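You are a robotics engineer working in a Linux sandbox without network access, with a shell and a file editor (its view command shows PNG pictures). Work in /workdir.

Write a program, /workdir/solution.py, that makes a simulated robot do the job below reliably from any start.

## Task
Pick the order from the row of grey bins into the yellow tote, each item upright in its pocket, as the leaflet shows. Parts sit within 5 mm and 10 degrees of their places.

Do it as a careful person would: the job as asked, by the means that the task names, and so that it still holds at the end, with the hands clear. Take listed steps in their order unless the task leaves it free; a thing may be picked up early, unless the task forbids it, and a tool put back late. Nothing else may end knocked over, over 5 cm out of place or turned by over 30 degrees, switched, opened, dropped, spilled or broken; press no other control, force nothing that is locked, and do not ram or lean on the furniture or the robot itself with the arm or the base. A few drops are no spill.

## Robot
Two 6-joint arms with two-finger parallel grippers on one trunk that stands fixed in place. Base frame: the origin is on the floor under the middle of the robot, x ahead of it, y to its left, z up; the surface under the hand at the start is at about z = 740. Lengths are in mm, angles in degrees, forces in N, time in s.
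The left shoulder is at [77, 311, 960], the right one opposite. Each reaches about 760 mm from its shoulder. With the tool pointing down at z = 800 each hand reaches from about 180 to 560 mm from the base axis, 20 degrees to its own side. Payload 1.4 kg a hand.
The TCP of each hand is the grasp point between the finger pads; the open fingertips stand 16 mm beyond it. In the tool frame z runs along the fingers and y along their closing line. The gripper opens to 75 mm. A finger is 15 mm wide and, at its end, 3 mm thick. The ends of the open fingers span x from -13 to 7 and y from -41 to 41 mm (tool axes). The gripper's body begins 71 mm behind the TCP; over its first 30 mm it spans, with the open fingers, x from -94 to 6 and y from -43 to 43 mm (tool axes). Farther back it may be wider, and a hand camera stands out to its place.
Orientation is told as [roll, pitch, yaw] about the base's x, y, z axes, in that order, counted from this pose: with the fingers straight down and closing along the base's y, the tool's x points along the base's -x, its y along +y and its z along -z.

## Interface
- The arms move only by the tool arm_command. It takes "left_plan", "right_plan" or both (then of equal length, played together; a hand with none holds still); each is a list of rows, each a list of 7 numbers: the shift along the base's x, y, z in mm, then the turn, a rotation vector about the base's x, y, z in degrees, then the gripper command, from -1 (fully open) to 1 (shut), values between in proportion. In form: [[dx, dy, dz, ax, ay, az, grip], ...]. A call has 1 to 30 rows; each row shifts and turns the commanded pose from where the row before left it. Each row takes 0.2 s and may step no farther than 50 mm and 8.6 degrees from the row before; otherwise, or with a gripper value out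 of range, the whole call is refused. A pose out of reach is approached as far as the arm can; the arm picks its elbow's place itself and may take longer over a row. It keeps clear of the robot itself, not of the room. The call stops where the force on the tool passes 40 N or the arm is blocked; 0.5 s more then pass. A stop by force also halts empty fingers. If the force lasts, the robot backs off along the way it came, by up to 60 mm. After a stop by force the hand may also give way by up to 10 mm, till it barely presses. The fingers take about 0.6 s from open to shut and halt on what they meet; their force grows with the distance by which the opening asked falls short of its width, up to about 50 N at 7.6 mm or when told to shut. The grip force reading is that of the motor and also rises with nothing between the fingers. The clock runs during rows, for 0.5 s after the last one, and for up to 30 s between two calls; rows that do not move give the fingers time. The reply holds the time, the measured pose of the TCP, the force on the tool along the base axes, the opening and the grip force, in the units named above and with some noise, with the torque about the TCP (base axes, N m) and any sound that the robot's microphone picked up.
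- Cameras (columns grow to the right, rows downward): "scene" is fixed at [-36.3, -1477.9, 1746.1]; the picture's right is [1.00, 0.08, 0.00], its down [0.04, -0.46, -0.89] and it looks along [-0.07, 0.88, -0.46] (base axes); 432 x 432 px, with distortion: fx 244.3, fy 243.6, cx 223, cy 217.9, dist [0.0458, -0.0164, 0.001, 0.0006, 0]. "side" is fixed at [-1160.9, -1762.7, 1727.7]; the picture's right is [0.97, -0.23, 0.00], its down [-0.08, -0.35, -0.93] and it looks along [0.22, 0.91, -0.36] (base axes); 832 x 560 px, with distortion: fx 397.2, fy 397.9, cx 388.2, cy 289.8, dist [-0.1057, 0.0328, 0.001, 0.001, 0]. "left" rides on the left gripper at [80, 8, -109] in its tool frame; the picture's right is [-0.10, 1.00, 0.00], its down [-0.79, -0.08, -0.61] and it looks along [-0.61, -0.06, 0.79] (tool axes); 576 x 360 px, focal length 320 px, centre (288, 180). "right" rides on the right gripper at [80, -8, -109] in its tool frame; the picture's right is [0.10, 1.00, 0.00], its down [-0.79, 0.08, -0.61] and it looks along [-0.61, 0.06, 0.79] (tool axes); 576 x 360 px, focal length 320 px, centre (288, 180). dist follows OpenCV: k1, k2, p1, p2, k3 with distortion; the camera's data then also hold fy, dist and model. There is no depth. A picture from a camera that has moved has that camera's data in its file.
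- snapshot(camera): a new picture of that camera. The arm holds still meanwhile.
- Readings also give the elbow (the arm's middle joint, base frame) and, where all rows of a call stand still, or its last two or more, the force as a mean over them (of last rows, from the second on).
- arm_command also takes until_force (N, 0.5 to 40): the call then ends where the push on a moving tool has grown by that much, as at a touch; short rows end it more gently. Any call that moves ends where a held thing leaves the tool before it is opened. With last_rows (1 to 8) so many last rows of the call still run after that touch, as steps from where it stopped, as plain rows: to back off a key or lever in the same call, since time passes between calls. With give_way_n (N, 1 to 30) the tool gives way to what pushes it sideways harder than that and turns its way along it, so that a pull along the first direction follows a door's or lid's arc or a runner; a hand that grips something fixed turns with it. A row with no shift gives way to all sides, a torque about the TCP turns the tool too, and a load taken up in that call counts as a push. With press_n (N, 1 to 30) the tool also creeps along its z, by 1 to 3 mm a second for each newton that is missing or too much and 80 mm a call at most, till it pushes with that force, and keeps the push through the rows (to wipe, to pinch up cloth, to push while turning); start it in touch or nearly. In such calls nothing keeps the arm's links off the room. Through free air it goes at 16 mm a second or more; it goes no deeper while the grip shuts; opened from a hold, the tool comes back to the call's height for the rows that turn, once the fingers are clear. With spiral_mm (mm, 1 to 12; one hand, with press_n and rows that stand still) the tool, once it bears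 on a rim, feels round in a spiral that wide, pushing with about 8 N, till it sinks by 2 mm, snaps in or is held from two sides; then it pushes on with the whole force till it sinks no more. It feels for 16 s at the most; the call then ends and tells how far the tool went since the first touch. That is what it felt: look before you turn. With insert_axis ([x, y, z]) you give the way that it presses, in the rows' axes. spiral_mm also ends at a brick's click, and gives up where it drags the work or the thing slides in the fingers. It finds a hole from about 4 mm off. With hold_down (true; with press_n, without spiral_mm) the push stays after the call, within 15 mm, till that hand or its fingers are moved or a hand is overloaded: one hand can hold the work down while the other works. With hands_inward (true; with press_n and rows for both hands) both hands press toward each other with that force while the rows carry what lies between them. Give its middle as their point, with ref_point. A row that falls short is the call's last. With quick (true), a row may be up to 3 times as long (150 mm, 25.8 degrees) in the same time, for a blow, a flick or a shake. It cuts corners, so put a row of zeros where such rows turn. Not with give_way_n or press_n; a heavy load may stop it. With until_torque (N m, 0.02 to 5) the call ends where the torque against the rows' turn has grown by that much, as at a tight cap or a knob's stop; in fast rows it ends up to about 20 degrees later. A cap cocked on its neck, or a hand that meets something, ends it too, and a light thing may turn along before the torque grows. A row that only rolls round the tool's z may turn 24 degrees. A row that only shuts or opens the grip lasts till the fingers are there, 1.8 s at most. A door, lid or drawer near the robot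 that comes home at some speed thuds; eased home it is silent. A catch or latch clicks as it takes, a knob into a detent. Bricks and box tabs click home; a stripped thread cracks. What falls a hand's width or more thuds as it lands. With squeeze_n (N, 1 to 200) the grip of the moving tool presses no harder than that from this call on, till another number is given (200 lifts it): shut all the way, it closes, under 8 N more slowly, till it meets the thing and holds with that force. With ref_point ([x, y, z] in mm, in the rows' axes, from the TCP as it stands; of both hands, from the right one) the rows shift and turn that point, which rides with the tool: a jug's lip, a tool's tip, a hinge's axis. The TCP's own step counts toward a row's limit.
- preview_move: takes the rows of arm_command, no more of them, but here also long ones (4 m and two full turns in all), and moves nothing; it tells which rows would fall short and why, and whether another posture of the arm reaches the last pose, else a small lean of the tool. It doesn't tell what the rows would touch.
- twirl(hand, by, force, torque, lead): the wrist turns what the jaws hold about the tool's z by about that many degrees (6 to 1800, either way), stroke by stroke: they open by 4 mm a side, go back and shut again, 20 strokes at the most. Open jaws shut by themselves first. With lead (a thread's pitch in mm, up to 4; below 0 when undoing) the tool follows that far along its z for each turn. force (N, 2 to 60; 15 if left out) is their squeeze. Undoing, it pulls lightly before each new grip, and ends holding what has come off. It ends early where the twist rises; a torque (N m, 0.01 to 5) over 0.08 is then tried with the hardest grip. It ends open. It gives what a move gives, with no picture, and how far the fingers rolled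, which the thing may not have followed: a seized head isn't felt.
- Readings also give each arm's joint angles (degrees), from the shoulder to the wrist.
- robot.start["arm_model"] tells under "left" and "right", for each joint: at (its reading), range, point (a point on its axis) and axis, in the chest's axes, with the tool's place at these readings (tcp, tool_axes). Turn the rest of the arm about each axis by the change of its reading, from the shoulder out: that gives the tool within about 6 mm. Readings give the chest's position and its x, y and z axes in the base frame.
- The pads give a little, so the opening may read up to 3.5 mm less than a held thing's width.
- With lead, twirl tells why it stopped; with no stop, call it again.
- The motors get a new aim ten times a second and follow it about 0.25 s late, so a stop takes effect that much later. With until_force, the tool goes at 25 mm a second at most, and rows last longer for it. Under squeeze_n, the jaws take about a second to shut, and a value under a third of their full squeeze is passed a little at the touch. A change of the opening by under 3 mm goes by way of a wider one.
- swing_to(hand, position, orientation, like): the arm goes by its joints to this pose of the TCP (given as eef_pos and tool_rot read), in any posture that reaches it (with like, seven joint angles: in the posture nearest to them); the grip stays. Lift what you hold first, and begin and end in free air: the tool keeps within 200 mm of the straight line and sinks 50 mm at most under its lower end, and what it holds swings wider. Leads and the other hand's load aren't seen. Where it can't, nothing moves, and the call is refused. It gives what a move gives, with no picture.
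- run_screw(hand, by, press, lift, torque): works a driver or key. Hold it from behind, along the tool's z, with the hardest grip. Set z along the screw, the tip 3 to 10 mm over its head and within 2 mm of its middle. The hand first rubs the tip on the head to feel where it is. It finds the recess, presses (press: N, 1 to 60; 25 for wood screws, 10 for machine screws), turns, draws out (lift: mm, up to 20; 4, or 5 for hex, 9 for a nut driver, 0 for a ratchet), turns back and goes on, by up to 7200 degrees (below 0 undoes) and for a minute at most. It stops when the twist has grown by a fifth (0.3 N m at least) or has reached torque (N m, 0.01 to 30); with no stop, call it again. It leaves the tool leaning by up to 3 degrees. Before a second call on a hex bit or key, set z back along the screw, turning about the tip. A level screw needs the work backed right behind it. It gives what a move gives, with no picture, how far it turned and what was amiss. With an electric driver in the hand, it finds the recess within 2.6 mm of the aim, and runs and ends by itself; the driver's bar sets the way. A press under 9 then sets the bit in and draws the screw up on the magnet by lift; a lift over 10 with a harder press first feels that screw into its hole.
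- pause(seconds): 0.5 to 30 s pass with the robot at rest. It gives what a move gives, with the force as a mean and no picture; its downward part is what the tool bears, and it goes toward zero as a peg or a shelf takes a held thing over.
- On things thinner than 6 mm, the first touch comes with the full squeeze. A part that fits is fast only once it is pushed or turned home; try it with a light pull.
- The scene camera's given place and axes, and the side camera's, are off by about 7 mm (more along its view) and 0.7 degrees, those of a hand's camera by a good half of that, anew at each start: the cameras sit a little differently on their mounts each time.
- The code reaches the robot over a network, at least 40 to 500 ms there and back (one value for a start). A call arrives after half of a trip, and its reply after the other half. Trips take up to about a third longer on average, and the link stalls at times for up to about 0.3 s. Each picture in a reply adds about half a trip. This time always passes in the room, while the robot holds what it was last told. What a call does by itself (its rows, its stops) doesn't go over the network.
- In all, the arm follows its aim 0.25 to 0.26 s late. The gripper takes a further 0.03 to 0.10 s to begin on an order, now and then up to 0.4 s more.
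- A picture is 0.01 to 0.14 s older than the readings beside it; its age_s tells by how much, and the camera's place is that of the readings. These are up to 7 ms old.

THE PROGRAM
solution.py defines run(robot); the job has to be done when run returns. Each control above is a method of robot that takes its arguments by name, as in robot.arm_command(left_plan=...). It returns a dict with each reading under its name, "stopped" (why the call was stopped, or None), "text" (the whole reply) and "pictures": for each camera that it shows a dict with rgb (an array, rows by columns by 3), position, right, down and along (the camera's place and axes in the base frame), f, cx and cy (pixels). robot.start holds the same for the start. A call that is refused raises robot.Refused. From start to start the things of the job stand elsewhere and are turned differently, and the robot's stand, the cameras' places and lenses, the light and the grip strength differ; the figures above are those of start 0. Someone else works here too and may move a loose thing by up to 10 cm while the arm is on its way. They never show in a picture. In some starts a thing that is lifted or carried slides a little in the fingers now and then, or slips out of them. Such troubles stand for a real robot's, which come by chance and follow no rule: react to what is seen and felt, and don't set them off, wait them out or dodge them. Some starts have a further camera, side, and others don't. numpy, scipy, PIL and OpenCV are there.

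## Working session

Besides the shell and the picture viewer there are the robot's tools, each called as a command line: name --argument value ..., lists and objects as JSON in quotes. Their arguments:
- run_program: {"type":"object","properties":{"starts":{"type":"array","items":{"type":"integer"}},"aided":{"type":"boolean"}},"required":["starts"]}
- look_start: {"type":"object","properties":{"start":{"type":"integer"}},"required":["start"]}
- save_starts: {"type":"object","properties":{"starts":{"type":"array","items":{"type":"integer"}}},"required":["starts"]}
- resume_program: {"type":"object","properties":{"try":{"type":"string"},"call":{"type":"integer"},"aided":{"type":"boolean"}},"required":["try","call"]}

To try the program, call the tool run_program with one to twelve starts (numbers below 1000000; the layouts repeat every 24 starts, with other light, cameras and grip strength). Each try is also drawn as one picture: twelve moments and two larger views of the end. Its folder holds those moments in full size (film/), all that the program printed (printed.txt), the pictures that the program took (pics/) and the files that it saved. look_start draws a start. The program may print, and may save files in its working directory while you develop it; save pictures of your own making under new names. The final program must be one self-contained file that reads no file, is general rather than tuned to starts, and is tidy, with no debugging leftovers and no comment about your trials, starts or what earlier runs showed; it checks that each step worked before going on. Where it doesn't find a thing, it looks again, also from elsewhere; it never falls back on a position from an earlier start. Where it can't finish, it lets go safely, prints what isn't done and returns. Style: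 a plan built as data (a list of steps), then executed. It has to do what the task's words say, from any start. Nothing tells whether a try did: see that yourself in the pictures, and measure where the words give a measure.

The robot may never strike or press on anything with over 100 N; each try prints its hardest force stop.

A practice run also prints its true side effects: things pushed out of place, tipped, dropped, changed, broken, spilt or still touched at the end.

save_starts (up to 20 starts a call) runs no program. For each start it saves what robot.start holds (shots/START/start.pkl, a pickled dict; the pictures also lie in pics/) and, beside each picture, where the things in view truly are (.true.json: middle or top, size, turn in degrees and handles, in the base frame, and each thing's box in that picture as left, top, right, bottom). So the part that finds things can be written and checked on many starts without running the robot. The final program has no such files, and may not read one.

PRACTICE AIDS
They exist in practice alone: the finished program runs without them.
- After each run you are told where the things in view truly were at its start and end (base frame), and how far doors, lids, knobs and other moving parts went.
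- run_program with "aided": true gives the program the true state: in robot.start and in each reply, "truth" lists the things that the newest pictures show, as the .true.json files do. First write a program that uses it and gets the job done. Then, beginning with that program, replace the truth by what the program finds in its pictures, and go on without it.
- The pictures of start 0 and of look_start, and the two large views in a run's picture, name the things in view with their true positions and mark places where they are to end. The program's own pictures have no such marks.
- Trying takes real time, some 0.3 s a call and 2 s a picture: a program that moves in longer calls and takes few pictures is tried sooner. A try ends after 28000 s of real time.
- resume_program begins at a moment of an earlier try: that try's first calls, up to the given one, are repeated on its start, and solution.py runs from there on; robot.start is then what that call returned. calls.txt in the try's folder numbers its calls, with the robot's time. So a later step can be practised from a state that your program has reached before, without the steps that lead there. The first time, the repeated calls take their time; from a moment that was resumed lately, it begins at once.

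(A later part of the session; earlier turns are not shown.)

```bash
cd /workdir && sed -n 331,640p src/c_see.py
```

```text
    def support(fit):
        return fit.match * len(fit.sighting.points) if fit.sighting else 0.0

    tool = picture.tool
    fit = fit_from(thing.pose)
    if fit.match > 0.7:
        return fit
    starts = [tool @ shift(x, 0.0, z) @ turn(1, angle) @ inverse(tool) @ thing.pose
              for x in (-16, 0, 16) for z in (-6, 8, 22) for angle in (-20, -10, 0, 10, 20)]
    slid = fit_from(max(map(fit_from, starts), key=support).pose)
    return slid if support(slid) > 1.3 * support(fit) else fit


# ---------------------------------------------------------------------------------------------
# Finding things in views from above
# ---------------------------------------------------------------------------------------------

def table_grid(cell, around=None, radius=0.0):
    """Places on the table that the arms can reach, or those around one place."""
    low, high = ((170, -720), (840, 720)) if around is None else (around - radius, around + radius)
    return np.stack(np.meshgrid(*(np.arange(a, b, cell) for a, b in zip(low, high))), -1)


def from_above(picture, image, grid, height, camera):
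    """An image as it would look from above, if all of it lay at one height."""
    points = np.dstack([grid, np.full(grid.shape[:2], height)])
    return sample(image, picture.project(points, inverse(camera)))


def stencil(kind, yaw, cell, border):
    """The signed distance from a turned footprint, on a small grid around it."""
    count = int((np.hypot(*kind.half) + border) / cell)
    steps = np.arange(-count, count + 1) * cell
    return outline_distance(kind, np.stack(np.meshgrid(steps, steps), -1) @ turn(2, yaw)[:2, :2])


def correlate(image, kernel):
    return cv2.filter2D(image, -1, kernel.astype(np.float32), borderType=cv2.BORDER_CONSTANT)


def spot_tote(picture, tilts=((0, 0),), around=None):
    """Search for the yellow rim around dark foam, trying the camera at some tilts.

    Gives the score and the tote's pose as it seems from where the camera is believed to be.
    """
    cell, camera = 5.0, picture.camera
    grid = table_grid(cell, around, 330.0)
    yellow = cv2.GaussianBlur(np.minimum(picture.tint(TOTE) / 30, 1), (0, 0), 1.5) * picture.free(0)
    kernels = {}
    for yaw in np.arange(60.0, 121.0, 4.0):
        distance = stencil(TOTE, yaw, cell, 10)
        rim, foam = np.exp(-((distance + 4) / 6) ** 2), np.exp(-((distance + 24) / 6) ** 2)
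        kernels[yaw] = rim / rim.sum() - foam / foam.sum()
    best = (0.0, None)
    for tilt in tilts:
        tilted = shift(*camera[:3, 3]) @ nudge((0, 0, 0, *tilt, 0)) @ shift(*-camera[:3, 3]) @ camera
        top = from_above(picture, yellow, grid, TABLE + TOTE.height, tilted)
        for yaw, kernel in kernels.items():
            _, score, _, (column, row) = cv2.minMaxLoc(correlate(top, kernel))
            if score > best[0]:
                best = (score, camera @ inverse(tilted) @ standing(*grid[row, column], TABLE, yaw))
    return best


def search_tote(picture):
    """Fit the tote, either way round, to a picture whose camera may be some degrees off."""
    score, pose = spot_tote(picture)
    if score < 0.15:
        return Fit(None, 0.0, None)
    _, pose = spot_tote(picture, [(roll, pitch) for roll in range(-6, 7, 3) for pitch in range(-6, 10, 3)], pose[:2, 3])
    return best_of(trace(picture, Thing(TOTE, pose @ turn(2, flip)), [], ANYWHERE_NEAR, 10) for flip in (0, 180))


def top_view(pictures, grid, height):
    """The pictures merged at one height: colour, edge directions, and where any of them saw."""
    colour, edges, weights = 0.0, 0.0, 0.0
    for picture in pictures:
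        camera = picture.camera
        layers = np.dstack([cv2.GaussianBlur(picture.rgb, (0, 0), 0.6), picture.free(8)])
        top = from_above(picture, layers, grid, height, camera)
        dx, dy = (cv2.Sobel(np.sqrt(top[..., :3]), -1, *order, scale=1 / 8) for order in ((1, 0), (0, 1)))
        xx, yy, xy = (dx * dx).sum(-1), (dy * dy).sum(-1), (dx * dy).sum(-1)
        drop = camera[2, 3] - height
        steep = drop / np.sqrt(((grid - camera[:2, 3]) ** 2).sum(-1) + drop ** 2)
        weight = (cv2.erode(top[..., 3], None) * np.maximum(steep - 0.2, 0) ** 2).astype(np.float32)[..., None]
        colour = colour + weight * top[..., :3]
        edges = edges + weight * np.dstack([xx - yy, 2 * xy]) / (xx + yy + 0.1)[..., None]
        weights = weights + weight
    return colour / (weights + 1e-9), edges / (weights + 1e-9), (weights[..., 0] > 1e-4).astype(np.float32)


def top_scores(kind, view, cell):
    """For each place, how well the top of this kind fits there, and at which yaw."""
    colour, edges, seen = view
    if kind is BIN:
        yaws = np.arange(57.0, 124.0, 3.0)
    else:
        yaws = np.arange(0.0, 1 if kind.round else 90 if kind.half[0] == kind.half[1] else 180, 7.5)
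    fitting = tint_of(colour, kind) / 20 if kind.hue else 1.5 - np.ptp(colour, axis=2) / 25
    fitting = np.clip(fitting, 0, 1) * seen
    scores = []
    for yaw in yaws:
        distance = stencil(kind, yaw, cell, 6) + (BIN_WALL / 2 if kind is BIN else 0)
        dy, dx = np.gradient(distance / cell)
        line, face = np.exp(-(distance / 1.5) ** 2), distance < -3

        def along(part):
            part = part / part.sum()
            return (correlate(edges[..., 0], part * (dx * dx - dy * dy))
                    + correlate(edges[..., 1], part * 2 * dx * dy)) / np.maximum(correlate(seen, part), 0.7)

        if kind is BIN:
            sides = [along(line * (dx * x + dy * y > 0.7)) for x, y in ((1, 0), (0, 1), (-1, 0), (0, -1))]
            scores.append((np.mean(sides, 0) + np.min(sides, 0)) / 2)
        else:
            scores.append(along(line) * np.clip(correlate(fitting, face / face.sum()) / 0.6, 0, 1) ** 2)
    return np.max(scores, 0), yaws[np.argmax(scores, 0)]


def tops_of(kind, pictures, around=None, radius=0.0):
    """Things of this kind that the pictures may show, with their scores, the best first."""
    cell = 2.5 if kind is BIN else 2.0
    grid = table_grid(cell, around, radius)
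    height = TABLE + kind.height + (0.0 if kind is BIN else BIN_FLOOR / 2)
    scores, yaws = top_scores(kind, top_view(pictures, grid, height), cell)
    peaks = (scores > 0.3) & (scores == cv2.dilate(scores, np.ones((9, 9), np.uint8)))
    return sorted(((score, Thing(kind, standing(*xy, TABLE, yaw)))
                   for score, xy, yaw in zip(scores[peaks], grid[peaks], yaws[peaks])), key=lambda top: -top[0])


def stands_in(thing, container):
    return outline_distance(container.kind, carry(inverse(container.pose), thing.pose[None, :3, 3]))[0] < 0


def overlaps(thing, other):
    points = carry(thing.pose, outline(thing.kind, 10.0, -8.0)[0] + 20 * UP)
    if other.fallen:
        return solid_distance(other, points).min() < 0
    return stands_in(thing, other) or outline_distance(other.kind, carry(inverse(other.pose), points)).min() < 0


def grounded(thing, world):
    """The thing's pose, upright on the table or on the floor of the bin that it stands in."""
    raised = any(other.kind is BIN and stands_in(thing, other) for other in world)
    return standing(*thing.xy, TABLE + BIN_FLOOR * raised, thing.yaw)


def clearest(pictures, thing, world, count):
    """Those of the pictures that show most of a thing, and from nearest."""
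    return sorted(pictures, key=lambda picture: len(visible_edges(picture, thing, world)[0])
                  / apart(picture.camera, thing.pose))[-count:]


def confirm(thing, pictures, world):
    """Fit a standing thing to the pictures that show it best; gives the share of its edges found."""
    thing.pose = grounded(thing, world)
    fits = [trace(picture, thing, world, ON_THE_TABLE, 6) for picture in clearest(pictures, thing, world, 3)]
    fits = [fit for fit in fits if fit.sighting]
    if not fits:
        return 0.0
    weights = [len(fit.sighting.points) ** 2 + 1 for fit in fits]
    change = np.average([six_of(inverse(thing.pose) @ fit.pose) for fit in fits], 0, weights)
    thing.pose = thing.pose @ nudge(change)
    thing.pose = grounded(thing, world)
    return np.average([fit.match for fit in fits], 0, weights)


def find_bins(pictures, tote):
    bins = []
    for score, candidate in tops_of(BIN, pictures):
        if score > 0.38 and candidate.xy[0] < tote.xy[0] and not any(overlaps(candidate, other) for other in [tote, *bins]):
            bins.append(candidate)
    return bins


def find_goods(wanted, pictures, world, around=None, radius=0.0):
    """Standing goods, where nothing is known to stand; wanted tells how many of each kind.

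    More than that are only believed where they show clearly.
    """
    def free(thing, others):
        return not any(other.kind is not BIN and overlaps(thing, other) for other in others)

    candidates = []
    for kind, count in wanted.items():
        tops = []
        for score, thing in tops_of(kind, pictures, around, radius):
            thing.pose = grounded(thing, world)
            in_a_bin = thing.pose[2, 3] > TABLE
            if len(tops) < count + 4 and free(thing, world + tops) and (kind in ORDERED_GOODS or in_a_bin):
                tops.append(thing)
                candidates.append((score * (0.4 + confirm(thing, pictures, world) if kind.hue else 1.0), thing))
    found = []
    for score, thing in sorted(candidates, key=lambda candidate: -candidate[0]):
        expected = sum(other.kind is thing.kind for other in found) < wanted[thing.kind]
        if score > (0.38 if expected else 0.7) and free(thing, world + found):
            thing.score = score  # DEV
            found.append(thing)
    return found


# ---------------------------------------------------------------------------------------------
# Finding a thing that has fallen
# ---------------------------------------------------------------------------------------------

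LEAST_FALLEN_MATCH = 0.42


def room_at(points, world):
    """How far points are from the table and from what is known to be on it, the tote aside."""
    return np.min([points[..., 2] - TABLE, *(solid_distance(thing, points) for thing in world if thing.kind is not TOTE)], 0)


def colour_field(kind, pictures, world, points):
    """How well the pictures agree that these points have a kind's colour; -1 within known solids."""
    bins = [thing for thing in world if thing.kind is BIN]
    votes, views = 0.0, 0.7
    for picture in pictures:
        camera, free = picture.camera, picture.free(3)
        for thing in world:
            if thing.kind not in (BIN, TOTE):
                ring = outline(thing.kind, 10.0, 3.0)[0]
                corners = carry(inverse(camera) @ thing.pose, np.vstack([ring, ring + (thing.kind.height + 3) * UP]))
                if corners[:, 2].min() > 20:
                    cv2.fillConvexPoly(free, cv2.convexHull(picture.project(corners, np.eye(4)).astype(np.int32)), 0)
        pixels = picture.project(points, inverse(camera))
        seen = sample(free, pixels) > 0.5
        seen[seen] = ~hidden(points[seen], camera[:3, 3], bins)
        coloured = np.clip(12 * picture.tint(kind) / (picture.rgb.max(2) + 10) - 1.3, 0, 1)
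        votes += seen * sample(cv2.morphologyEx(coloured, cv2.MORPH_CLOSE, np.ones((7, 7))), pixels)
        views += seen
    return np.where(room_at(points, world) < -1, -1.0, votes / views)


def fallen_guesses(kind, pictures, world):
    """Poses in which a thing of this kind fills a patch of its colour, the best first."""
    cell = 8.0
    grid = table_grid(cell)
    heights = TABLE + np.arange(-cell, 150.0, cell)
    points = np.concatenate([np.dstack([grid, np.full(grid.shape[:2], height)]) for height in heights])
    field = colour_field(kind, pictures, world, points).reshape(len(heights), *grid.shape[:2])
    cells = np.argsort(-ndimage.uniform_filter(field, int(36 / cell)), axis=None)[:500]
    middles, indices = points.reshape(-1, 3)[cells], np.transpose(np.unravel_index(cells, field.shape))
    rings = [outline(kind, 12.0, grow)[0] for grow in (-3.0, -11.0)]
    body = np.concatenate([ring + (height - kind.height / 2) * UP for ring in rings
                           for low, high in kind.bands for height in np.arange(high - 4, low, -12.0)])
    guesses = []
    for tilt in range(0, 181, 15):
        for heading in np.linspace(0, 360, int(1 + 23 * np.sin(np.radians(tilt))), endpoint=False):
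            for spin in (0.0,) if kind.round else np.arange(0.0, period_of(kind), 45.0):
                turned = turn(2, heading) @ turn(1, tilt) @ turn(2, spin)
                places = indices[:, None] + carry(turned, body)[:, ::-1] / cell
                scores = ndimage.map_coordinates(field, places.T, order=0).mean(0)
                guesses.append((scores.max(), shift(*middles[scores.argmax()]) @ turned @ shift(z=-kind.height / 2)))
    return [pose for score, pose in sorted(guesses, key=lambda guess: -guess[0]) if score > 0.25]


def trace_jointly(pictures, thing, world):
    """Fit a thing in any pose to several pictures; gives the share of its edges found."""
    def residuals(change):
        pose = thing.pose @ nudge(change * TUMBLED)
        return np.concatenate([change, *(softened(misses(sighting, view @ pose), 1.5) for sighting, view in seen)])

    for reach in (10, 5, 3):
        fits = [trace(picture, thing, world, TUMBLED * reach / 10, reach) for picture in pictures]
        seen = [(fit.sighting, inverse(fit.sighting.picture.camera)) for fit in fits if fit.match > 0.25]
        thing.pose = thing.pose @ nudge(least_squares(residuals, np.zeros(6), method="lm").x * TUMBLED)
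    fits = [trace(picture, thing, world, TUMBLED / 12, 2) for picture in pictures]
    counts = [len(visible_edges(picture, thing, world)[0]) for picture in pictures]
    return np.dot([fit.match for fit in fits], counts) / (sum(counts) + 20)


def fit_fallen(kind, pose, pictures, world):
    """The match and the thing that fit the pictures best near this pose, with either end up."""
    fits = []
    for ends in (np.eye(4), shift(z=kind.height) @ turn(0, 180.0)):
        thing = Thing(kind, pose @ ends, fallen=True)
        match = trace_jointly(clearest(pictures, thing, world, 4), thing, world)
        if kind.round:
            x, y, _ = thing.pose[:3, 2]
            thing.pose = standing(*thing.pose[:3, 3], np.degrees(np.arctan2(y, x))) @ turn(1, tilt_of(thing.pose))
        points = carry(thing.pose, outline(kind, 10.0)[0] + np.linspace(0, kind.height, 5)[:, None, None] * UP)
        fits.append((match * (room_at(points, world).min() > -8), thing))
    return max(fits, key=lambda fit: fit[0])


def find_fallen(kind, pictures, world):
    """A thing of this kind in whatever pose, where nothing is known to be; None if there is none."""
    tried = []
    for pose in fallen_guesses(kind, pictures, world):
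        if len(tried) < 5 and all(unlike(kind, pose, other) for other in tried):
            tried.append(pose)
    fits = [fit_fallen(kind, pose, pictures, world) for pose in tried]
    return max([(LEAST_FALLEN_MATCH, None), *fits], key=lambda fit: fit[0])[1]


def unlike(kind, pose, other):
    """Whether two poses differ by more than a fit makes up for, whichever end is up."""
    middle, change = shift(z=kind.height / 2), inverse(other) @ pose
    spun = 0.0 if kind.round else wrap(yaw_of(change), period_of(kind))
    return apart(pose @ middle, other @ middle) > 25 or abs(wrap(tilt_of(change), 180)) > 25 or abs(spun) > 25
```

```bash
cd /workdir && cat src/d_plan.py; cat hooks.py
```

```text
# ---------------------------------------------------------------------------------------------
# Choosing grips
# ---------------------------------------------------------------------------------------------

HOVER = 40.0                    # how far above its goal the tool is aimed
REGRIP_COST = 10.0

# The hand's lean from the thing's axis, the TCP's depth below the top, the side, and how far
# the TCP stays short of the axis.
Grip = namedtuple("Grip", "lean depth quarter short")
# A manner of taking or leaving a thing: what the opening exceeds its width by, what speaks against
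# it, the height from which the thing is let go, how far the hand is off centre, and how far the
# tapering flanks of the fingers may push something aside.
Manner = namedtuple("Manner", "play cost rise aside brush", defaults=(0.0, 0.0, 0.0))
TAKE = (Manner(22, 0.0), Manner(14, 1.5))
TAKE_OR_PRISE = TAKE + tuple(Manner(14, 14 + abs(aside) / 2, aside=aside, brush=12) for aside in (0, -4, 4, -13, 13))
SET_DOWN = (Manner(9, 0.0),)
INSERT = tuple(Manner(9, rise / 3, rise) for rise in (0, 7, 14))
# A way to stand at a thing: the tool's pose, the fingers' opening, and what speaks against it.
Stance = namedtuple("Stance", "cost tool opening rise")


@dataclass
class Load:
    """What a hand holds; hold is the tool's pose in the thing's frame."""
    thing: Thing
    hold: np.ndarray
    width: float


def hand_spheres(opening, side, brush):
    """Centres and radii, in the tool frame, of spheres that cover the hand and its fingers' way."""
    camera = shift(88.5, 9 * side, -120) @ turn(1, -37.5)
    corners = np.array([(x, y, z) for x in (-9, 9) for y in (-9, 9) for z in (-9, 9)], float)
    spheres = [(*corner, 7) for corner in carry(camera, corners)]
    spheres += [(65, 9 * side, -124, 12), (40, 9 * side, -125, 12), (-20, 0, -150, 48), (-44, 0, -166, 45)]
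    spheres += [(x, y, z, 4) for x, z in ((8, -100), (8, -64), (-25, -64), (-60, -64), (-90, -64))
                for y in range(-60, 61, 20)]
    for z, back, thickness in zip(FINGER_Z, FINGER_BACK, FINGER_THICKNESS):
        outer = opening / 2 + FINGER_PAD + max(thickness - brush, FINGER_THICKNESS[0])
        points = [(x, outer) for x in np.linspace(FINGER_FRONT, min(back + brush, FINGER_BACK[0]), 4)]
        if z > -35:
            points += [(x, y) for x in (FINGER_FRONT, back)[:1 + (z > 0)]
                       for y in np.linspace(opening / 2 - 10, outer, 3, endpoint=False)]
        spheres += [(x, sign * y, z, 0) for x, y in points for sign in (-1, 1)]
    spheres = np.array(spheres, float)
    return spheres[:, :3], spheres[:, 3]


def clearance(arm, tools, opening, obstacles, brush=0.0):
    """The hand's distance from the nearest obstacle, at each of these poses."""
    centres, radii = hand_spheres(opening, arm.side, brush)
    points = carry(tools, centres)
    middles = carry(tools, np.array([[10.0, 0.0, -70.0]]))[:, 0, :2]
    nearest = (points[..., 2] - radii - TABLE).min(-1)
    for thing in obstacles:
        near = np.linalg.norm(middles - middle_of(thing)[:2, 3], axis=1) < 140 + np.hypot(*thing.kind.half)
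        if near.any():
            distance = (solid_distance(thing, points[near]) - radii).min(-1)
            nearest[near] = np.minimum(nearest[near], distance)
    return nearest


def pose_costs(arm, tools, opening, obstacles, brush=0.0):
    """How bad each tool pose is, for its joints and its clearance; infinite if it won't do."""
    costs = np.full(len(tools), np.inf)
    room = np.zeros(len(tools))
    able = (tools[:, 1, 3] * arm.side > -260) & (abs(tools[:, 2, 1]) < 0.3) & (tools[:, 2, 2] < 0)
    room[able] = arm.joint_room(tools[able])
    able = np.flatnonzero(room > 1.5)
    room[able] = np.minimum(room[able], arm.joint_room(shift(z=HOVER) @ tools[able]) + 1.0)
    able = np.flatnonzero(room > 1.5)
    if len(able):
        free = np.minimum(clearance(arm, tools[able], opening, obstacles, brush), arm.body_room(tools[able]) + 4.0)
        wrist_side = arm.joints_for(tools[able])[:, 4]
        costs[able] = np.where(free > 1.0, 12 * np.exp(-free / 3) + 4 * np.exp(-room[able] / 6)
                               + (wrist_side / 45) ** 2, np.inf)
        for failed in arm.misgivings:
            costs[able] += 5 * np.exp(-((six_of(inverse(failed) @ tools[able]) / 20) ** 2).sum(1))
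    return costs


def stances(arm, kind, poses, holds, width, obstacles, manners):
    """The best stance, in one of these manners, for each pose of a thing and each hold."""
    rolls = kind.round and tilt_of(poses[0]) > 30
    manners = [manner for manner in manners if rolls or abs(manner.aside) < manner.play / 2]
    openings = np.minimum([width + manner.play for manner in manners], FULL_OPENING)
    spun = poses[:, None, None] @ turn(2, np.arange(0.0, 360.0, 180.0 if rolls else period_of(kind))) @ holds[:, None]
    best = Stance(np.full(spun.shape[:2], np.inf), spun[:, :, 0].copy(), *np.zeros((2, *spun.shape[:2])))
    for manner, opening in zip(manners, openings):
        tools = shift(z=manner.rise) @ spun @ shift(y=manner.aside)
        costs = pose_costs(arm, tools.reshape(-1, 4, 4), opening, obstacles, manner.brush)
        costs = costs.reshape(tools.shape[:3]) + manner.cost
        better = costs.min(-1) < best.cost
        for part, value in zip(best, (costs.min(-1)[better], tools[better, costs.argmin(-1)[better]], opening, manner.rise)):
            part[better] = value
    return best


def stance(arm, kind, pose, hold, width, obstacles, manners):
    return Stance(*(part[0, 0] for part in stances(arm, kind, pose[None], hold[None], width, obstacles, manners)))


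def quarters_of(kind):
    return (0, 90) if period_of(kind) == 180 else (0,)


def grips_for(kind, fallen=False):
    """A standing thing is taken by its top; a fallen one anywhere, with the fingers off the floor."""
    quarters = quarters_of(kind)
    if not fallen:
        return [Grip(lean, depth, quarter, 0.0)
                for quarter in quarters for lean in range(0, 71, 5) for depth in (6, 12, 18, 25, 32)]
    return [Grip(lean, depth, quarter, short * np.sin(np.radians(lean)))
            for quarter in quarters for lean in range(-120, 121, 10) for depth in (15, 28, 43, 58, 71)
            for short in {28 - kind.half[quarter // 90], 11 if kind.round else kind.half[quarter // 90] - 2}
            if abs(np.cos(np.radians(lean))) * (depth if abs(lean) < 90 else kind.height - depth) < 33]


def width_in(kind, grip):
    return 2.0 * kind.half[1 if grip.quarter == 0 else 0]


def hold_of(kind, grip):
    return turn(2, grip.quarter) @ tool_pose(-grip.short, 0.0, kind.height - grip.depth, 0.0, grip.lean)


def grip_costs(arms, kind, grips, poses, obstacles, manners, wanted=True):
    """The cost of each wanted grip of each arm at each of these poses of a thing."""
    costs = np.full((len(poses), len(arms), len(grips)), np.inf)
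    own = np.array([(grip.lean / 85) ** 2 + np.exp((12 - grip.depth) / 7) for grip in grips])
    for arm, its_costs, its_wanted in zip(arms, costs.swapaxes(0, 1), np.broadcast_to(wanted, costs.shape[1:])):
        for quarter in (0, 90):
            chosen = [index for index, grip in enumerate(grips) if grip.quarter == quarter and its_wanted[index]]
            if chosen and len(poses):
                holds = np.array([hold_of(kind, grips[index]) for index in chosen])
                width = width_in(kind, grips[chosen[0]])
                its_costs[:, chosen] = stances(arm, kind, poses, holds, width, obstacles, manners).cost
    return costs + own


def free_spots(kind, surface, obstacles, lying=False):
    """Poses where a thing can stand or lie for a while, within the known part of the table."""
    places = table_grid(25.0).reshape(-1, 2)
    places = places[((places > surface[0] + 40) & (places < surface[1] - 40)).all(1)]
    floors = np.array([grounded(Thing(kind, shift(*place)), obstacles) for place in places])
    turns = turn(2, np.arange(0.0, period_of(kind), 15.0))
    if lying:
        turns = np.concatenate([turn(2, np.arange(0.0, 360.0, 20.0)) @ shift(-kind.height / 2, 0.0, kind.half[quarter // 90])
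                                @ turn(1, 90.0) @ turn(2, quarter) for quarter in quarters_of(kind)])
    poses = (floors[:, None] @ turns).reshape(-1, 4, 4)
    points = carry(poses, np.outer((22, 45, 68), UP))
    points[..., 2] = TABLE + 25
    gaps = np.min([solid_distance(thing, points) if thing.kind is not BIN else
                   abs(outline_distance(BIN, carry(inverse(thing.pose), points)) + BIN_WALL / 2) - BIN_WALL / 2
                   for thing in obstacles], (0, 2))
    return poses[gaps > np.hypot(*kind.half) + 12]


def cheapest(spots, costs):
    """The spots that cost least on either side of the robot, and their costs."""
    sides = [np.flatnonzero(np.isfinite(costs) & (spots[:, 1, 3] * side > 0)) for side in (1, -1)]
    best = np.concatenate([side[np.argsort(costs[side])[:120]] for side in sides])
    return spots[best], costs[best]


# ===== development hooks (not part of the final program) =====
import pickle as _pk, time as _time, traceback as _tb, sys as _sys
np.set_printoptions(precision=1, suppress=True, linewidth=200)
_LOG = []; _REC = []; _ST = {'truth': {}, 'n': 0, 'pic': 0, 'clock': 0}
def _log(*a): _LOG.append(f"[{_ST['n']:3d} {_ST['clock']:5.0f}] " + ' '.join(str(x) for x in a))
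class _Robot:
    def __init__(s, r): s.r = r; s.start = r.start; s.Refused = r.Refused
    def arm_command(s, **k):
        _ST['n'] += 1
        o = s.r.arm_command(**k); _ST['clock'] = o.get('clock', 0)
        extra = [l for l in o['text'].split('\n') if not l.startswith(('left_', 'right_', 'clock', 'chest')) and 'allow a turn' not in l]
        if extra or o['stopped']: _log('   reply', (o['stopped'] or str(extra))[:150])
        return o
    def snapshot(s, **k):
        _ST['n'] += 1; _ST['file'] = _ST.get('file', -1) + 1; o = s.r.snapshot(**k); _ST['last_truth'] = o.get('truth'); return o
_look = Arm.look
def _look2(s):
    n0 = _ST['n']; p = _look(s)
    if _ST['n'] > n0 + 2: _log('  shots', _ST['n'] - n0)
    _ST['pic'] += 1; p.number = _ST['pic']; p.truth = _ST['last_truth']
    _REC.append(dict(n=p.number, file=_ST['file'], call=_ST['n'], arm=s.name, joints=p.joints, flaws=s.flaws.copy(), opening=p.opening, truth=p.truth, fits=[],
                     hold=s.load and (s.load.thing.kind.name, s.load.hold.copy()), world=[(t.kind.name, t.pose.copy(), t.pocket) for t in _ST['job'].world], fallen=[t.fallen for t in _ST['job'].world]))
    return p
Arm.look = _look2
_trace = trace
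def trace(picture, thing, others, spread, reach, held=False):
    pivot = picture.tool if held else None; f = _trace(picture, thing, others, spread, reach, held); who = _sys._getframe(1).f_code.co_name
    if not who.startswith(('<list', 'confirm', 'sight_f', 'fit_from', '<gen', 'calibrate_on', 'trace_j', 'find_f', 'fit_f')):
        pv = shift(*thing.pose[:3, 3]) if pivot is None else pivot
        ch = six_of(inverse(pv) @ f.pose @ inverse(thing.pose) @ pv)
        _log('  trace', who, 'pic', picture.number, thing.kind.name[:7], f'match {f.match:.2f}', 'n', len(f.sighting.points) if f.sighting else 0, 'change', ch, 'at', f.pose[:3, 3])
        _REC[picture.number - 1]['fits'].append((who, thing.kind.name, thing.pose.copy(), f.pose.copy(), f.match, pivot is not None, thing.pocket))
    return f
def _wrap(cls, name, before=None, after=None):
    if not hasattr(cls, name): return
    fn = getattr(cls, name)
    def w(s, *a, **k):
        if before: _log(name, *before(s, *a, **k))
        t = _time.process_time(); r = fn(s, *a, **k)
        if after: _log(name, *after(s, r, *a, **k), f'cpu {_time.process_time()-t:.1f}')
        return r
    setattr(cls, name, w)
def _things(w): return ' '.join(f"{t.kind.name[:3]}{'/FALLEN%.0f' % tilt_of(t.pose) if t.fallen else ''}({t.xy[0]:.0f},{t.xy[1]:.0f},{t.yaw:.0f}|{getattr(t,'score',0):.2f})" for t in w)
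_err = lambda arm, g: (arm.name[0], 'miss', (arm.pose - g)[:3, 3], six_of(inverse(g) @ arm.pose)[3:], 'F', arm.reading('wrist_force'), 'q', arm.read_joints(arm.read_pose()).round(0))
_wrap(Job, 'take_stock', after=lambda s, r, *a: (_things(s.world),))
_wrap(Job, 'get_bearings', after=lambda s, r: ('\n', *(str(a.flaws.round(2).tolist()) + '\n' for a in s.arms)))
_calibrate = calibrate
def calibrate(arms, tote, sightings, fingers):
    _calibrate(arms, tote, sightings, fingers)
    _log('calibrate', len(fingers), ' '.join(f"{s.picture.number}:{np.median(abs(misses(s, inverse(s.picture.camera) @ tote.pose))):.1f}" for s in sightings), tote.xy)
_wrap(Job, 'find_again', after=lambda s, r, t: (_things([t]), middle_of(t)[:3, 3], t.pose[:3, 2] * 10))
_wrap(Job, 'choose_thing', after=lambda s, r, k: (_things(r[:1]), r[1]))
_wrap(Job, 'fill', before=lambda s, k, *a: ('=========', k.name, *a))
_wrap(Job, 'refresh', after=lambda s, r, *a: (_things(r), 'loose', sum(len(s.loose(k)) for k in ORDERED_GOODS)))
_wrap(Job, 'hardest_pocket', after=lambda s, r, o: (len(o), round(r, 1)))
_wrap(Job, 'hook_for', after=lambda s, r, a, b, w, *k: (b.kind.name, b.xy, w, _plan(a, r, s.without(b))))
_wrap(Job, 'lower_into', after=lambda s, r, *a: (r,))
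_wrap(Job, 'bring_over', after=lambda s, r, arm, purpose, p, *a: (len(purpose), len(p), round(float(tilt_of(p[0]))), r and _plan(arm, r[0], s.world)))
_wrap(Job, 'choose_grip', after=lambda s, r, t, p: (p, r[0].name, *r[1:]))
_wrap(Job, 'stand_aside', after=lambda s, r, *a: (_things(s.world[-1:]),))
_wrap(Job, 'insert', after=lambda s, r, *a: (bool(r),))
_wrap(Arm, 'settle', after=lambda s, r, g, *a: _err(s, g))
_wrap(Arm, 'feel_to', after=lambda s, r, g, *a, **k: ('near' if r < 4 else f'SHORT {r:.0f}', *_err(s, g)))
_wrap(Arm, 'set_fingers', after=lambda s, r, o: (s.name[0], o, s.reading('width'), s.reading('finger_force')))
def _plan(arm, r, obstacles):
    return f"cost {r.cost:.1f} open {r.opening} rise {r.rise} {r.tool[:3, 3]} hd {yaw_of(r.tool @ turn(1, 180)):.0f} lean {180 - tilt_of(r.tool):.0f} clear {clearance(arm, r.tool[None], r.opening, obstacles)} room {arm.joint_room(r.tool):.1f}"
_stance = stance
def stance(*a):
    r = _stance(*a); _log('  stance', _plan(a[0], r, a[5])); return r
_fit_fallen = fit_fallen
def fit_fallen(*a):
    m, t = _fit_fallen(*a); _log('  fit_fallen', f'{m:.2f}', middle_of(t)[:3, 3], t.pose[:3, 2] * 10); return m, t
_trace_held = trace_held
def trace_held(picture, thing, others):
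    f = _trace_held(picture, thing, others); c = six_of(inverse(thing.pose) @ f.pose)
    _log('  SLID' if np.linalg.norm(c[:3]) > 7 or np.linalg.norm(c[3:]) > 6 else '  held', 'pic', picture.number, f'match {f.match:.2f} tilt {tilt_of(thing.pose):.0f}', c)
    _REC[picture.number - 1]['fits'].append(('check_load', thing.kind.name, thing.pose, f.pose, f.match, True, None))
    return f
_init = Job.__init__
def _init2(s, robot): _init(s, robot); _ST['job'] = s
Job.__init__ = _init2
_print = print
def print(*a): _log('PRINT', *a); _print(*a)
_run = run
def run(robot):
    try: _run(_Robot(robot))
    except Exception: _log(_tb.format_exc()); _print(_tb.format_exc()[-600:])
    finally:
        _log('end cpu', _time.process_time())
        open('log.txt', 'w').write('\n'.join(_LOG) + '\n')
        _pk.dump(dict(rec=_REC, mounts={a.name: a.mount for a in _ST['job'].arms}, flaws={a.name: a.flaws for a in _ST['job'].arms}), open('rec.pkl', 'wb'))
```

```bash
cd /workdir && sed -n 1,300p src/e_job.py
```

```text
# ---------------------------------------------------------------------------------------------
# The steps
# ---------------------------------------------------------------------------------------------

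# Views of the whole table: inward heading, distance from the first joint's axis, height, lean.
SURVEY_VIEWS = ((-35, 280, 1020, 6), (-15, 380, 1020, 14), (-8, 240, 1000, 0),
                (10, 380, 1020, 14), (18, 260, 1000, 0), (42, 300, 1010, 5))
# Views of the tote, to calibrate on: the fingers' opening, the distance short of its middle,
# height, lean, inward twist.
TOTE_VIEWS = ((75, 130, 935, 12, -20), (75, 90, 905, 30, 10), (0, 130, 895, 45, -20), (0, 200, 910, 58, 0))

EASY_REACH = 6.0                # the cost of a pocket up to which tote and bins stay where they are
MOST_PULL = 44.0
HOOK_PLAY = 3.0
TRIES = 5


class Job:
    """What is known of the table, and the steps that change it."""

    def __init__(self, robot):
        self.arms = [Arm(robot, "left"), Arm(robot, "right")]
        self.tote = None
        self.homes = None
        self.surface = None
        self.world = []
        self.asides = cycle((0.0, 9.0, -8.0))

    def without(self, thing):
        return [other for other in self.world if other is not thing]

    def loose(self, kind):
        return [thing for thing in self.world if thing.kind is kind and not thing.pocket]

    def pocketed(self, kind):
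        return sum(thing.kind is kind for thing in self.world if thing.pocket)

    def empty_pockets(self, kind):
        """The farthest comes first, as the hand has to reach over the nearer ones."""
        filled = {thing.pocket for thing in self.world}
        pockets = [pocket for pocket, its_kind in POCKETS.items() if its_kind is kind and pocket not in filled]
        return sorted(pockets, key=lambda pocket: -pocket_pose(self.tote.pose, pocket)[0, 3])

    def missing(self, kind):
        return len(self.loose(kind)) < len(self.empty_pockets(kind))

    def place_tote(self, pose):
        self.tote.pose = pose
        for thing in self.world:
            if thing.pocket:
                thing.pose = pocket_pose(pose, thing.pocket)

    def park(self, arms):
        for arm in arms:
            inward, *rest = SURVEY_VIEWS[0]
            goal = arm.polar_pose(-arm.side * inward, *rest)
            if apart(arm.pose, goal) > 30:
                arm.travel(goal)

    def make_way_for(self, arm):
        self.park([other for other in self.arms if other is not arm])

    def nearer_arm(self, xy):
        return min(self.arms, key=lambda arm: arm.bearing(xy)[1])

    # ----- Looking -----

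    def sweep(self):
        """Pictures of the whole table from both hands, each time from other headings."""
        pictures, aside = [], next(self.asides)
        for arm in self.arms:
            self.make_way_for(arm)
            arm.rise()
            arm.opening = 0.0
            for inward, *rest in SURVEY_VIEWS:
                arm.travel(arm.polar_pose(-arm.side * (inward + aside), *rest))
                pictures.append(arm.look())
        return pictures

    def tote_view(self, arm, back, z, lean, twist):
        heading, distance = arm.bearing(self.tote.xy)
        poses = np.array([arm.polar_pose(heading, distance - back - more, z, lean, -arm.side * twist)
                          for more in range(0, 250, 5)])
        return poses[np.minimum(arm.joint_room(poses), 6.0).argmax()]

    def calibrate_on(self, pictures, fingers):
        """Calibrate on those of the pictures that show the tote and agree about it."""
        fits = [trace(picture, self.tote, [], ANYWHERE_NEAR, 25) for picture in pictures]
        sightings = [fit.sighting for fit in fits if fit.match > 0.75 and len(fit.sighting.points) > 60]
        while all(sum(sighting.picture.arm is arm for sighting in sightings) > len(pictures) / 10 for arm in self.arms):
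            calibrate(self.arms, self.tote, sightings, fingers)
            errors = [np.median(abs(misses(sighting, inverse(sighting.picture.camera) @ self.tote.pose)))
                      for sighting in sightings]
            if max(errors) < 1.5:
                return
            del sightings[np.argmax(errors)]
        raise Failure("the views of the tote do not agree")

    def get_bearings(self):
        """Find the tote, calibrate both arms on it, and find what else stands on the table."""
        pictures = self.sweep()
        fits = [fit for fit in map(search_tote, pictures) if fit.match > 0.88]
        fits.sort(key=lambda fit: len(fit.sighting.points))
        best = list({fit.sighting.picture.arm: fit for fit in fits}.values())
        if len(best) < 2 or abs(wrap(yaw_of(best[0].pose) - yaw_of(best[1].pose))) > 20:
            raise Failure("the tote does not show well enough")
        self.tote = Thing(TOTE, standing(*fits[-1].pose[:2, 3], TABLE, yaw_of(fits[-1].pose)))
        fingers = [sighting for arm in self.arms for sighting in sight_fingers(arm.first_picture)]
        calibrate(self.arms, self.tote, [fit.sighting for fit in best], fingers)
        self.calibrate_on(pictures, fingers)
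        close_ups = []
        for arm in reversed(self.arms):
            self.make_way_for(arm)
            for opening, *view in TOTE_VIEWS:
                arm.opening = opening
                arm.travel(self.tote_view(arm, *view))
                close_ups.append(arm.look())
                fingers += sight_fingers(close_ups[-1]) if opening else []
        self.calibrate_on(pictures + close_ups, fingers)
        self.take_stock(pictures)
        self.homes = np.array([box.xy for box in [self.tote, *self.loose(BIN)]])
        corners = [carry(thing.pose, outline(thing.kind, 20.0)[0])[:, :2] for thing in self.world]
        self.surface = np.concatenate(corners).min(0), np.concatenate(corners).max(0)

    def take_stock(self, pictures):
        """Find the bins, and all goods that are not in their pockets yet."""
        self.world = [self.tote] + [thing for thing in self.world if thing.pocket]
        self.world += find_bins(pictures, self.tote)
        wanted = {**{kind: len(self.empty_pockets(kind)) for kind in ORDERED_GOODS}, **dict.fromkeys(OTHER_GOODS, 1)}
        self.world += find_goods(wanted, pictures, self.world)
        for kind in ORDERED_GOODS:
            while self.missing(kind) and self.add_stray(find_fallen(kind, pictures, self.world)):
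                pass

    def add_stray(self, thing):
        """Enter a thing that was found in some pose: in its pocket, standing or fallen."""
        if thing:
            for pocket in self.empty_pockets(thing.kind):
                pose = pocket_pose(self.tote.pose, pocket)
                if apart(pose, thing.pose) < 10 and tilt_of(thing.pose) < 10:
                    thing.pose, thing.pocket, thing.fallen = pose, pocket, False
            self.world.append(thing)
        return thing

    def look_at_tote(self, arm):
        """Bring the tote's place up to date, as it may have been moved; gives the picture."""
        self.make_way_for(arm)
        arm.rise()
        arm.opening = 0.0
        for twist, higher in ((0.0, 0.0), (25.0, 40.0), (-25.0, 40.0)):
            arm.travel(shift(z=higher) @ arm.view_of(self.tote.pose[:3, 3] + 30 * UP, twist, 10.0))
            picture = arm.look()
            if self.find_tote(picture):
                return picture
        raise Failure("the tote does not show well enough")

    def look_again(self):
        pictures = self.sweep()
        self.look_at_tote(self.nearer_arm(self.tote.xy))
        self.take_stock(pictures)

    def count_goods(self):
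        """Everything that the order needs has to be found before the hands go among the goods."""
        for looks_left in (2, 1, 0):
            missing = [kind.name for kind in ORDERED_GOODS if self.missing(kind)]
            if not missing:
                return
            if looks_left:
                self.look_again()
        raise Failure("not found: " + ", ".join(missing))

    def in_the_way(self, picture):
        """What may hide something in a picture: the things on the table, and the load."""
        load = picture.arm.load
        return self.world + ([Thing(load.thing.kind, picture.tool @ inverse(load.hold))] if load else [])

    def find_tote(self, picture):
        """Fit the tote to a picture; tells whether it shows well enough for that."""
        known = standing(*self.tote.xy, TABLE, self.tote.yaw)
        self.place_tote(known)
        fit = trace(picture, self.tote, self.in_the_way(picture), ON_THE_TABLE, 10)
        if fit.match < 0.7:
            _, pose = spot_tote(picture, around=self.tote.xy)
            if pose is not None:
                self.place_tote(pose @ turn(2, 180.0 * (abs(wrap(yaw_of(pose) - self.tote.yaw)) > 90)))
                fit = best_of([fit, trace(picture, self.tote, self.in_the_way(picture), ON_THE_TABLE, 15)])
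        self.place_tote(fit.pose if fit.match > 0.6 else known)
        return fit.match > 0.6

    def refresh(self, pictures, around):
        """Bring the loose goods around a place up to date; gives those that were seen."""
        near = [thing for kind in ORDERED_GOODS for thing in self.loose(kind)
                if np.linalg.norm(thing.xy - around) < 150 and not thing.fallen]
        wanted = {kind: sum(thing.kind is kind for thing in near) for kind in ORDERED_GOODS if self.empty_pockets(kind)}
        found = find_goods(wanted, pictures, [thing for thing in self.world if thing not in near], around, 185.0)
        ways = np.array([[min(apart(thing.pose, other.pose), 125.0) if thing.kind is other.kind else 125.0
                          for other in found] for thing in near]).reshape(len(near), len(found))
        seen = []
        for row, column in zip(*linear_sum_assignment(np.sqrt(ways))):
            if ways[row, column] < 125:
                near[row].pose = found[column].pose
                seen.append(near[row])
        self.world += [other for other in found if not any(other.pose is thing.pose for thing in seen)]
        return seen

    def find_again(self, thing):
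        """Look at a thing and its neighbours, as they may have been moved."""
        place = carry(thing.pose, (thing.kind.height / 2 if thing.fallen else 70) * UP)[0]
        arm, pictures = self.nearer_arm(place[:2]), []
        self.make_way_for(arm)
        arm.rise()
        arm.opening = 0.0 if thing.fallen else FULL_OPENING
        for twist, higher in ((0.0, 0.0), (25.0, 40.0), (-25.0, 40.0)):
            arm.travel(shift(z=higher) @ arm.view_of(place - (0.0, 4 * twist, 0.0), twist, higher / 4))
            pictures.append(arm.look())
            if thing in self.refresh(pictures, place[:2]):
                return
        self.world.remove(thing)
        match, found = fit_fallen(thing.kind, thing.pose, pictures, self.world) if thing.fallen else (0.0, None)
        if match < LEAST_FALLEN_MATCH:
            raise Failure(f"the {thing.kind.name} is no longer where it was")
        thing.pose = found.pose
        self.world.append(thing)

    def has_slid(self, arm, picture):
        """Bring the hold up to date; tells whether the load has slid in the fingers."""
        load, tool = arm.load, picture.tool
        known = tool @ inverse(load.hold)
        fit = trace_held(picture, Thing(load.thing.kind, known), self.world)
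        change = six_of(inverse(known) @ fit.pose)
        slid = np.linalg.norm(change[:3]) > 7 or np.linalg.norm(change[3:]) > 6
        if fit.match < 0.5:
            return False
        load.hold = inverse(known @ nudge(change if slid else change / 3)) @ tool
        return slid

    def sits_right(self, thing, picture):
        fit = trace(picture, thing, self.world, IN_A_POCKET, 10)
        return fit.match > 0.55 and apart(middle_of(Thing(thing.kind, fit.pose)), middle_of(thing)) < 10

    # ----- Deciding -----

    def insert_costs(self, kind, pocket, obstacles, fallen=False):
        pose = pocket_pose(self.tote.pose, pocket)
        return grip_costs(self.arms, kind, grips_for(kind, fallen), pose[None], obstacles, INSERT)[0]

    def hardest_pocket(self, obstacles):
        """The cost of the hardest pocket, as they are filled in their turn."""
        costs = []
        for kind in ORDERED_GOODS:
            obstacles = [thing for thing in obstacles if thing.kind is not kind]
            for pocket in self.empty_pockets(kind):
                costs.append(self.insert_costs(kind, pocket, obstacles).min())
                obstacles.append(Thing(kind, pocket_pose(self.tote.pose, pocket)))
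        return max(costs)

    def standing_spots(self, kind, pocket, obstacles):
        """Free spots to change the grip at, and the cost of going on from each to the pocket."""
        insert, spots = self.insert_costs(kind, pocket, obstacles), free_spots(kind, self.surface, obstacles)
        easiest = np.isfinite(insert) & (insert <= np.sort(insert)[:, 7:8])
        onward = grip_costs(self.arms, kind, grips_for(kind), spots, obstacles, TAKE, easiest) + insert
        return cheapest(spots, onward.min((1, 2)))

    def lying_spots(self, kind, obstacles):
        """Free spots to lay a thing at, and the cost of going on by standing it up."""
        spots = free_spots(kind, self.surface, obstacles, lying=True)
        grips = [grip for grip in grips_for(kind, fallen=True) if grip.lean in (40, 50, 60) and grip.depth == 15]
        onward = grip_costs(self.arms, kind, grips, spots, obstacles, TAKE) + 3 * REGRIP_COST
        return cheapest(spots, onward.min((1, 2)))

    def routes(self, thing, pocket):
        """For each arm and grip, the cost of bringing a thing into a pocket: at once, and in stages."""
        kind, others, grips = thing.kind, self.without(thing), grips_for(thing.kind, thing.fallen)
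        take = grip_costs(self.arms, kind, grips, thing.pose[None], others, TAKE_OR_PRISE)[0]
        direct, staged = take + self.insert_costs(kind, pocket, others, thing.fallen), take + np.inf
        if direct.min() > take.min() + self.insert_costs(kind, pocket, others).min() + REGRIP_COST:
            usual = [thing.fallen or (grip.lean % 10 == 0 and grip.depth == 25) for grip in grips]
            wanted = np.isfinite(take) & (usual | (take == take.min(1, keepdims=True)))
            stages = [self.standing_spots(kind, pocket, others)]
            if thing.fallen:
                stages.append(self.lying_spots(kind, others))
            for spots, onward in stages:
                stand = grip_costs(self.arms, kind, grips, spots, others, SET_DOWN, wanted)
                staged = np.minimum(staged, take + (stand + onward[:, None, None]).min(0, initial=np.inf) + REGRIP_COST / 2)
        return np.array([direct, staged])

    def choose_thing(self, kind):
        """The thing for the next pocket, such that the rest of its kind have good ways too."""
        things = self.loose(kind)
        pockets = self.empty_pockets(kind)[:len(things)]
        if len(things) == 1:
            return things[0], pockets[0]
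        costs = np.array([[min(self.routes(thing, pocket).min(), 1e3) for thing in things] for pocket in pockets])
        costs[0] *= 1.5
        return things[linear_sum_assignment(costs)[1][0]], pockets[0]

    def choose_grip(self, thing, pocket):
        """The arm and the grip to take a thing with, and whether they bring it into the pocket."""
```

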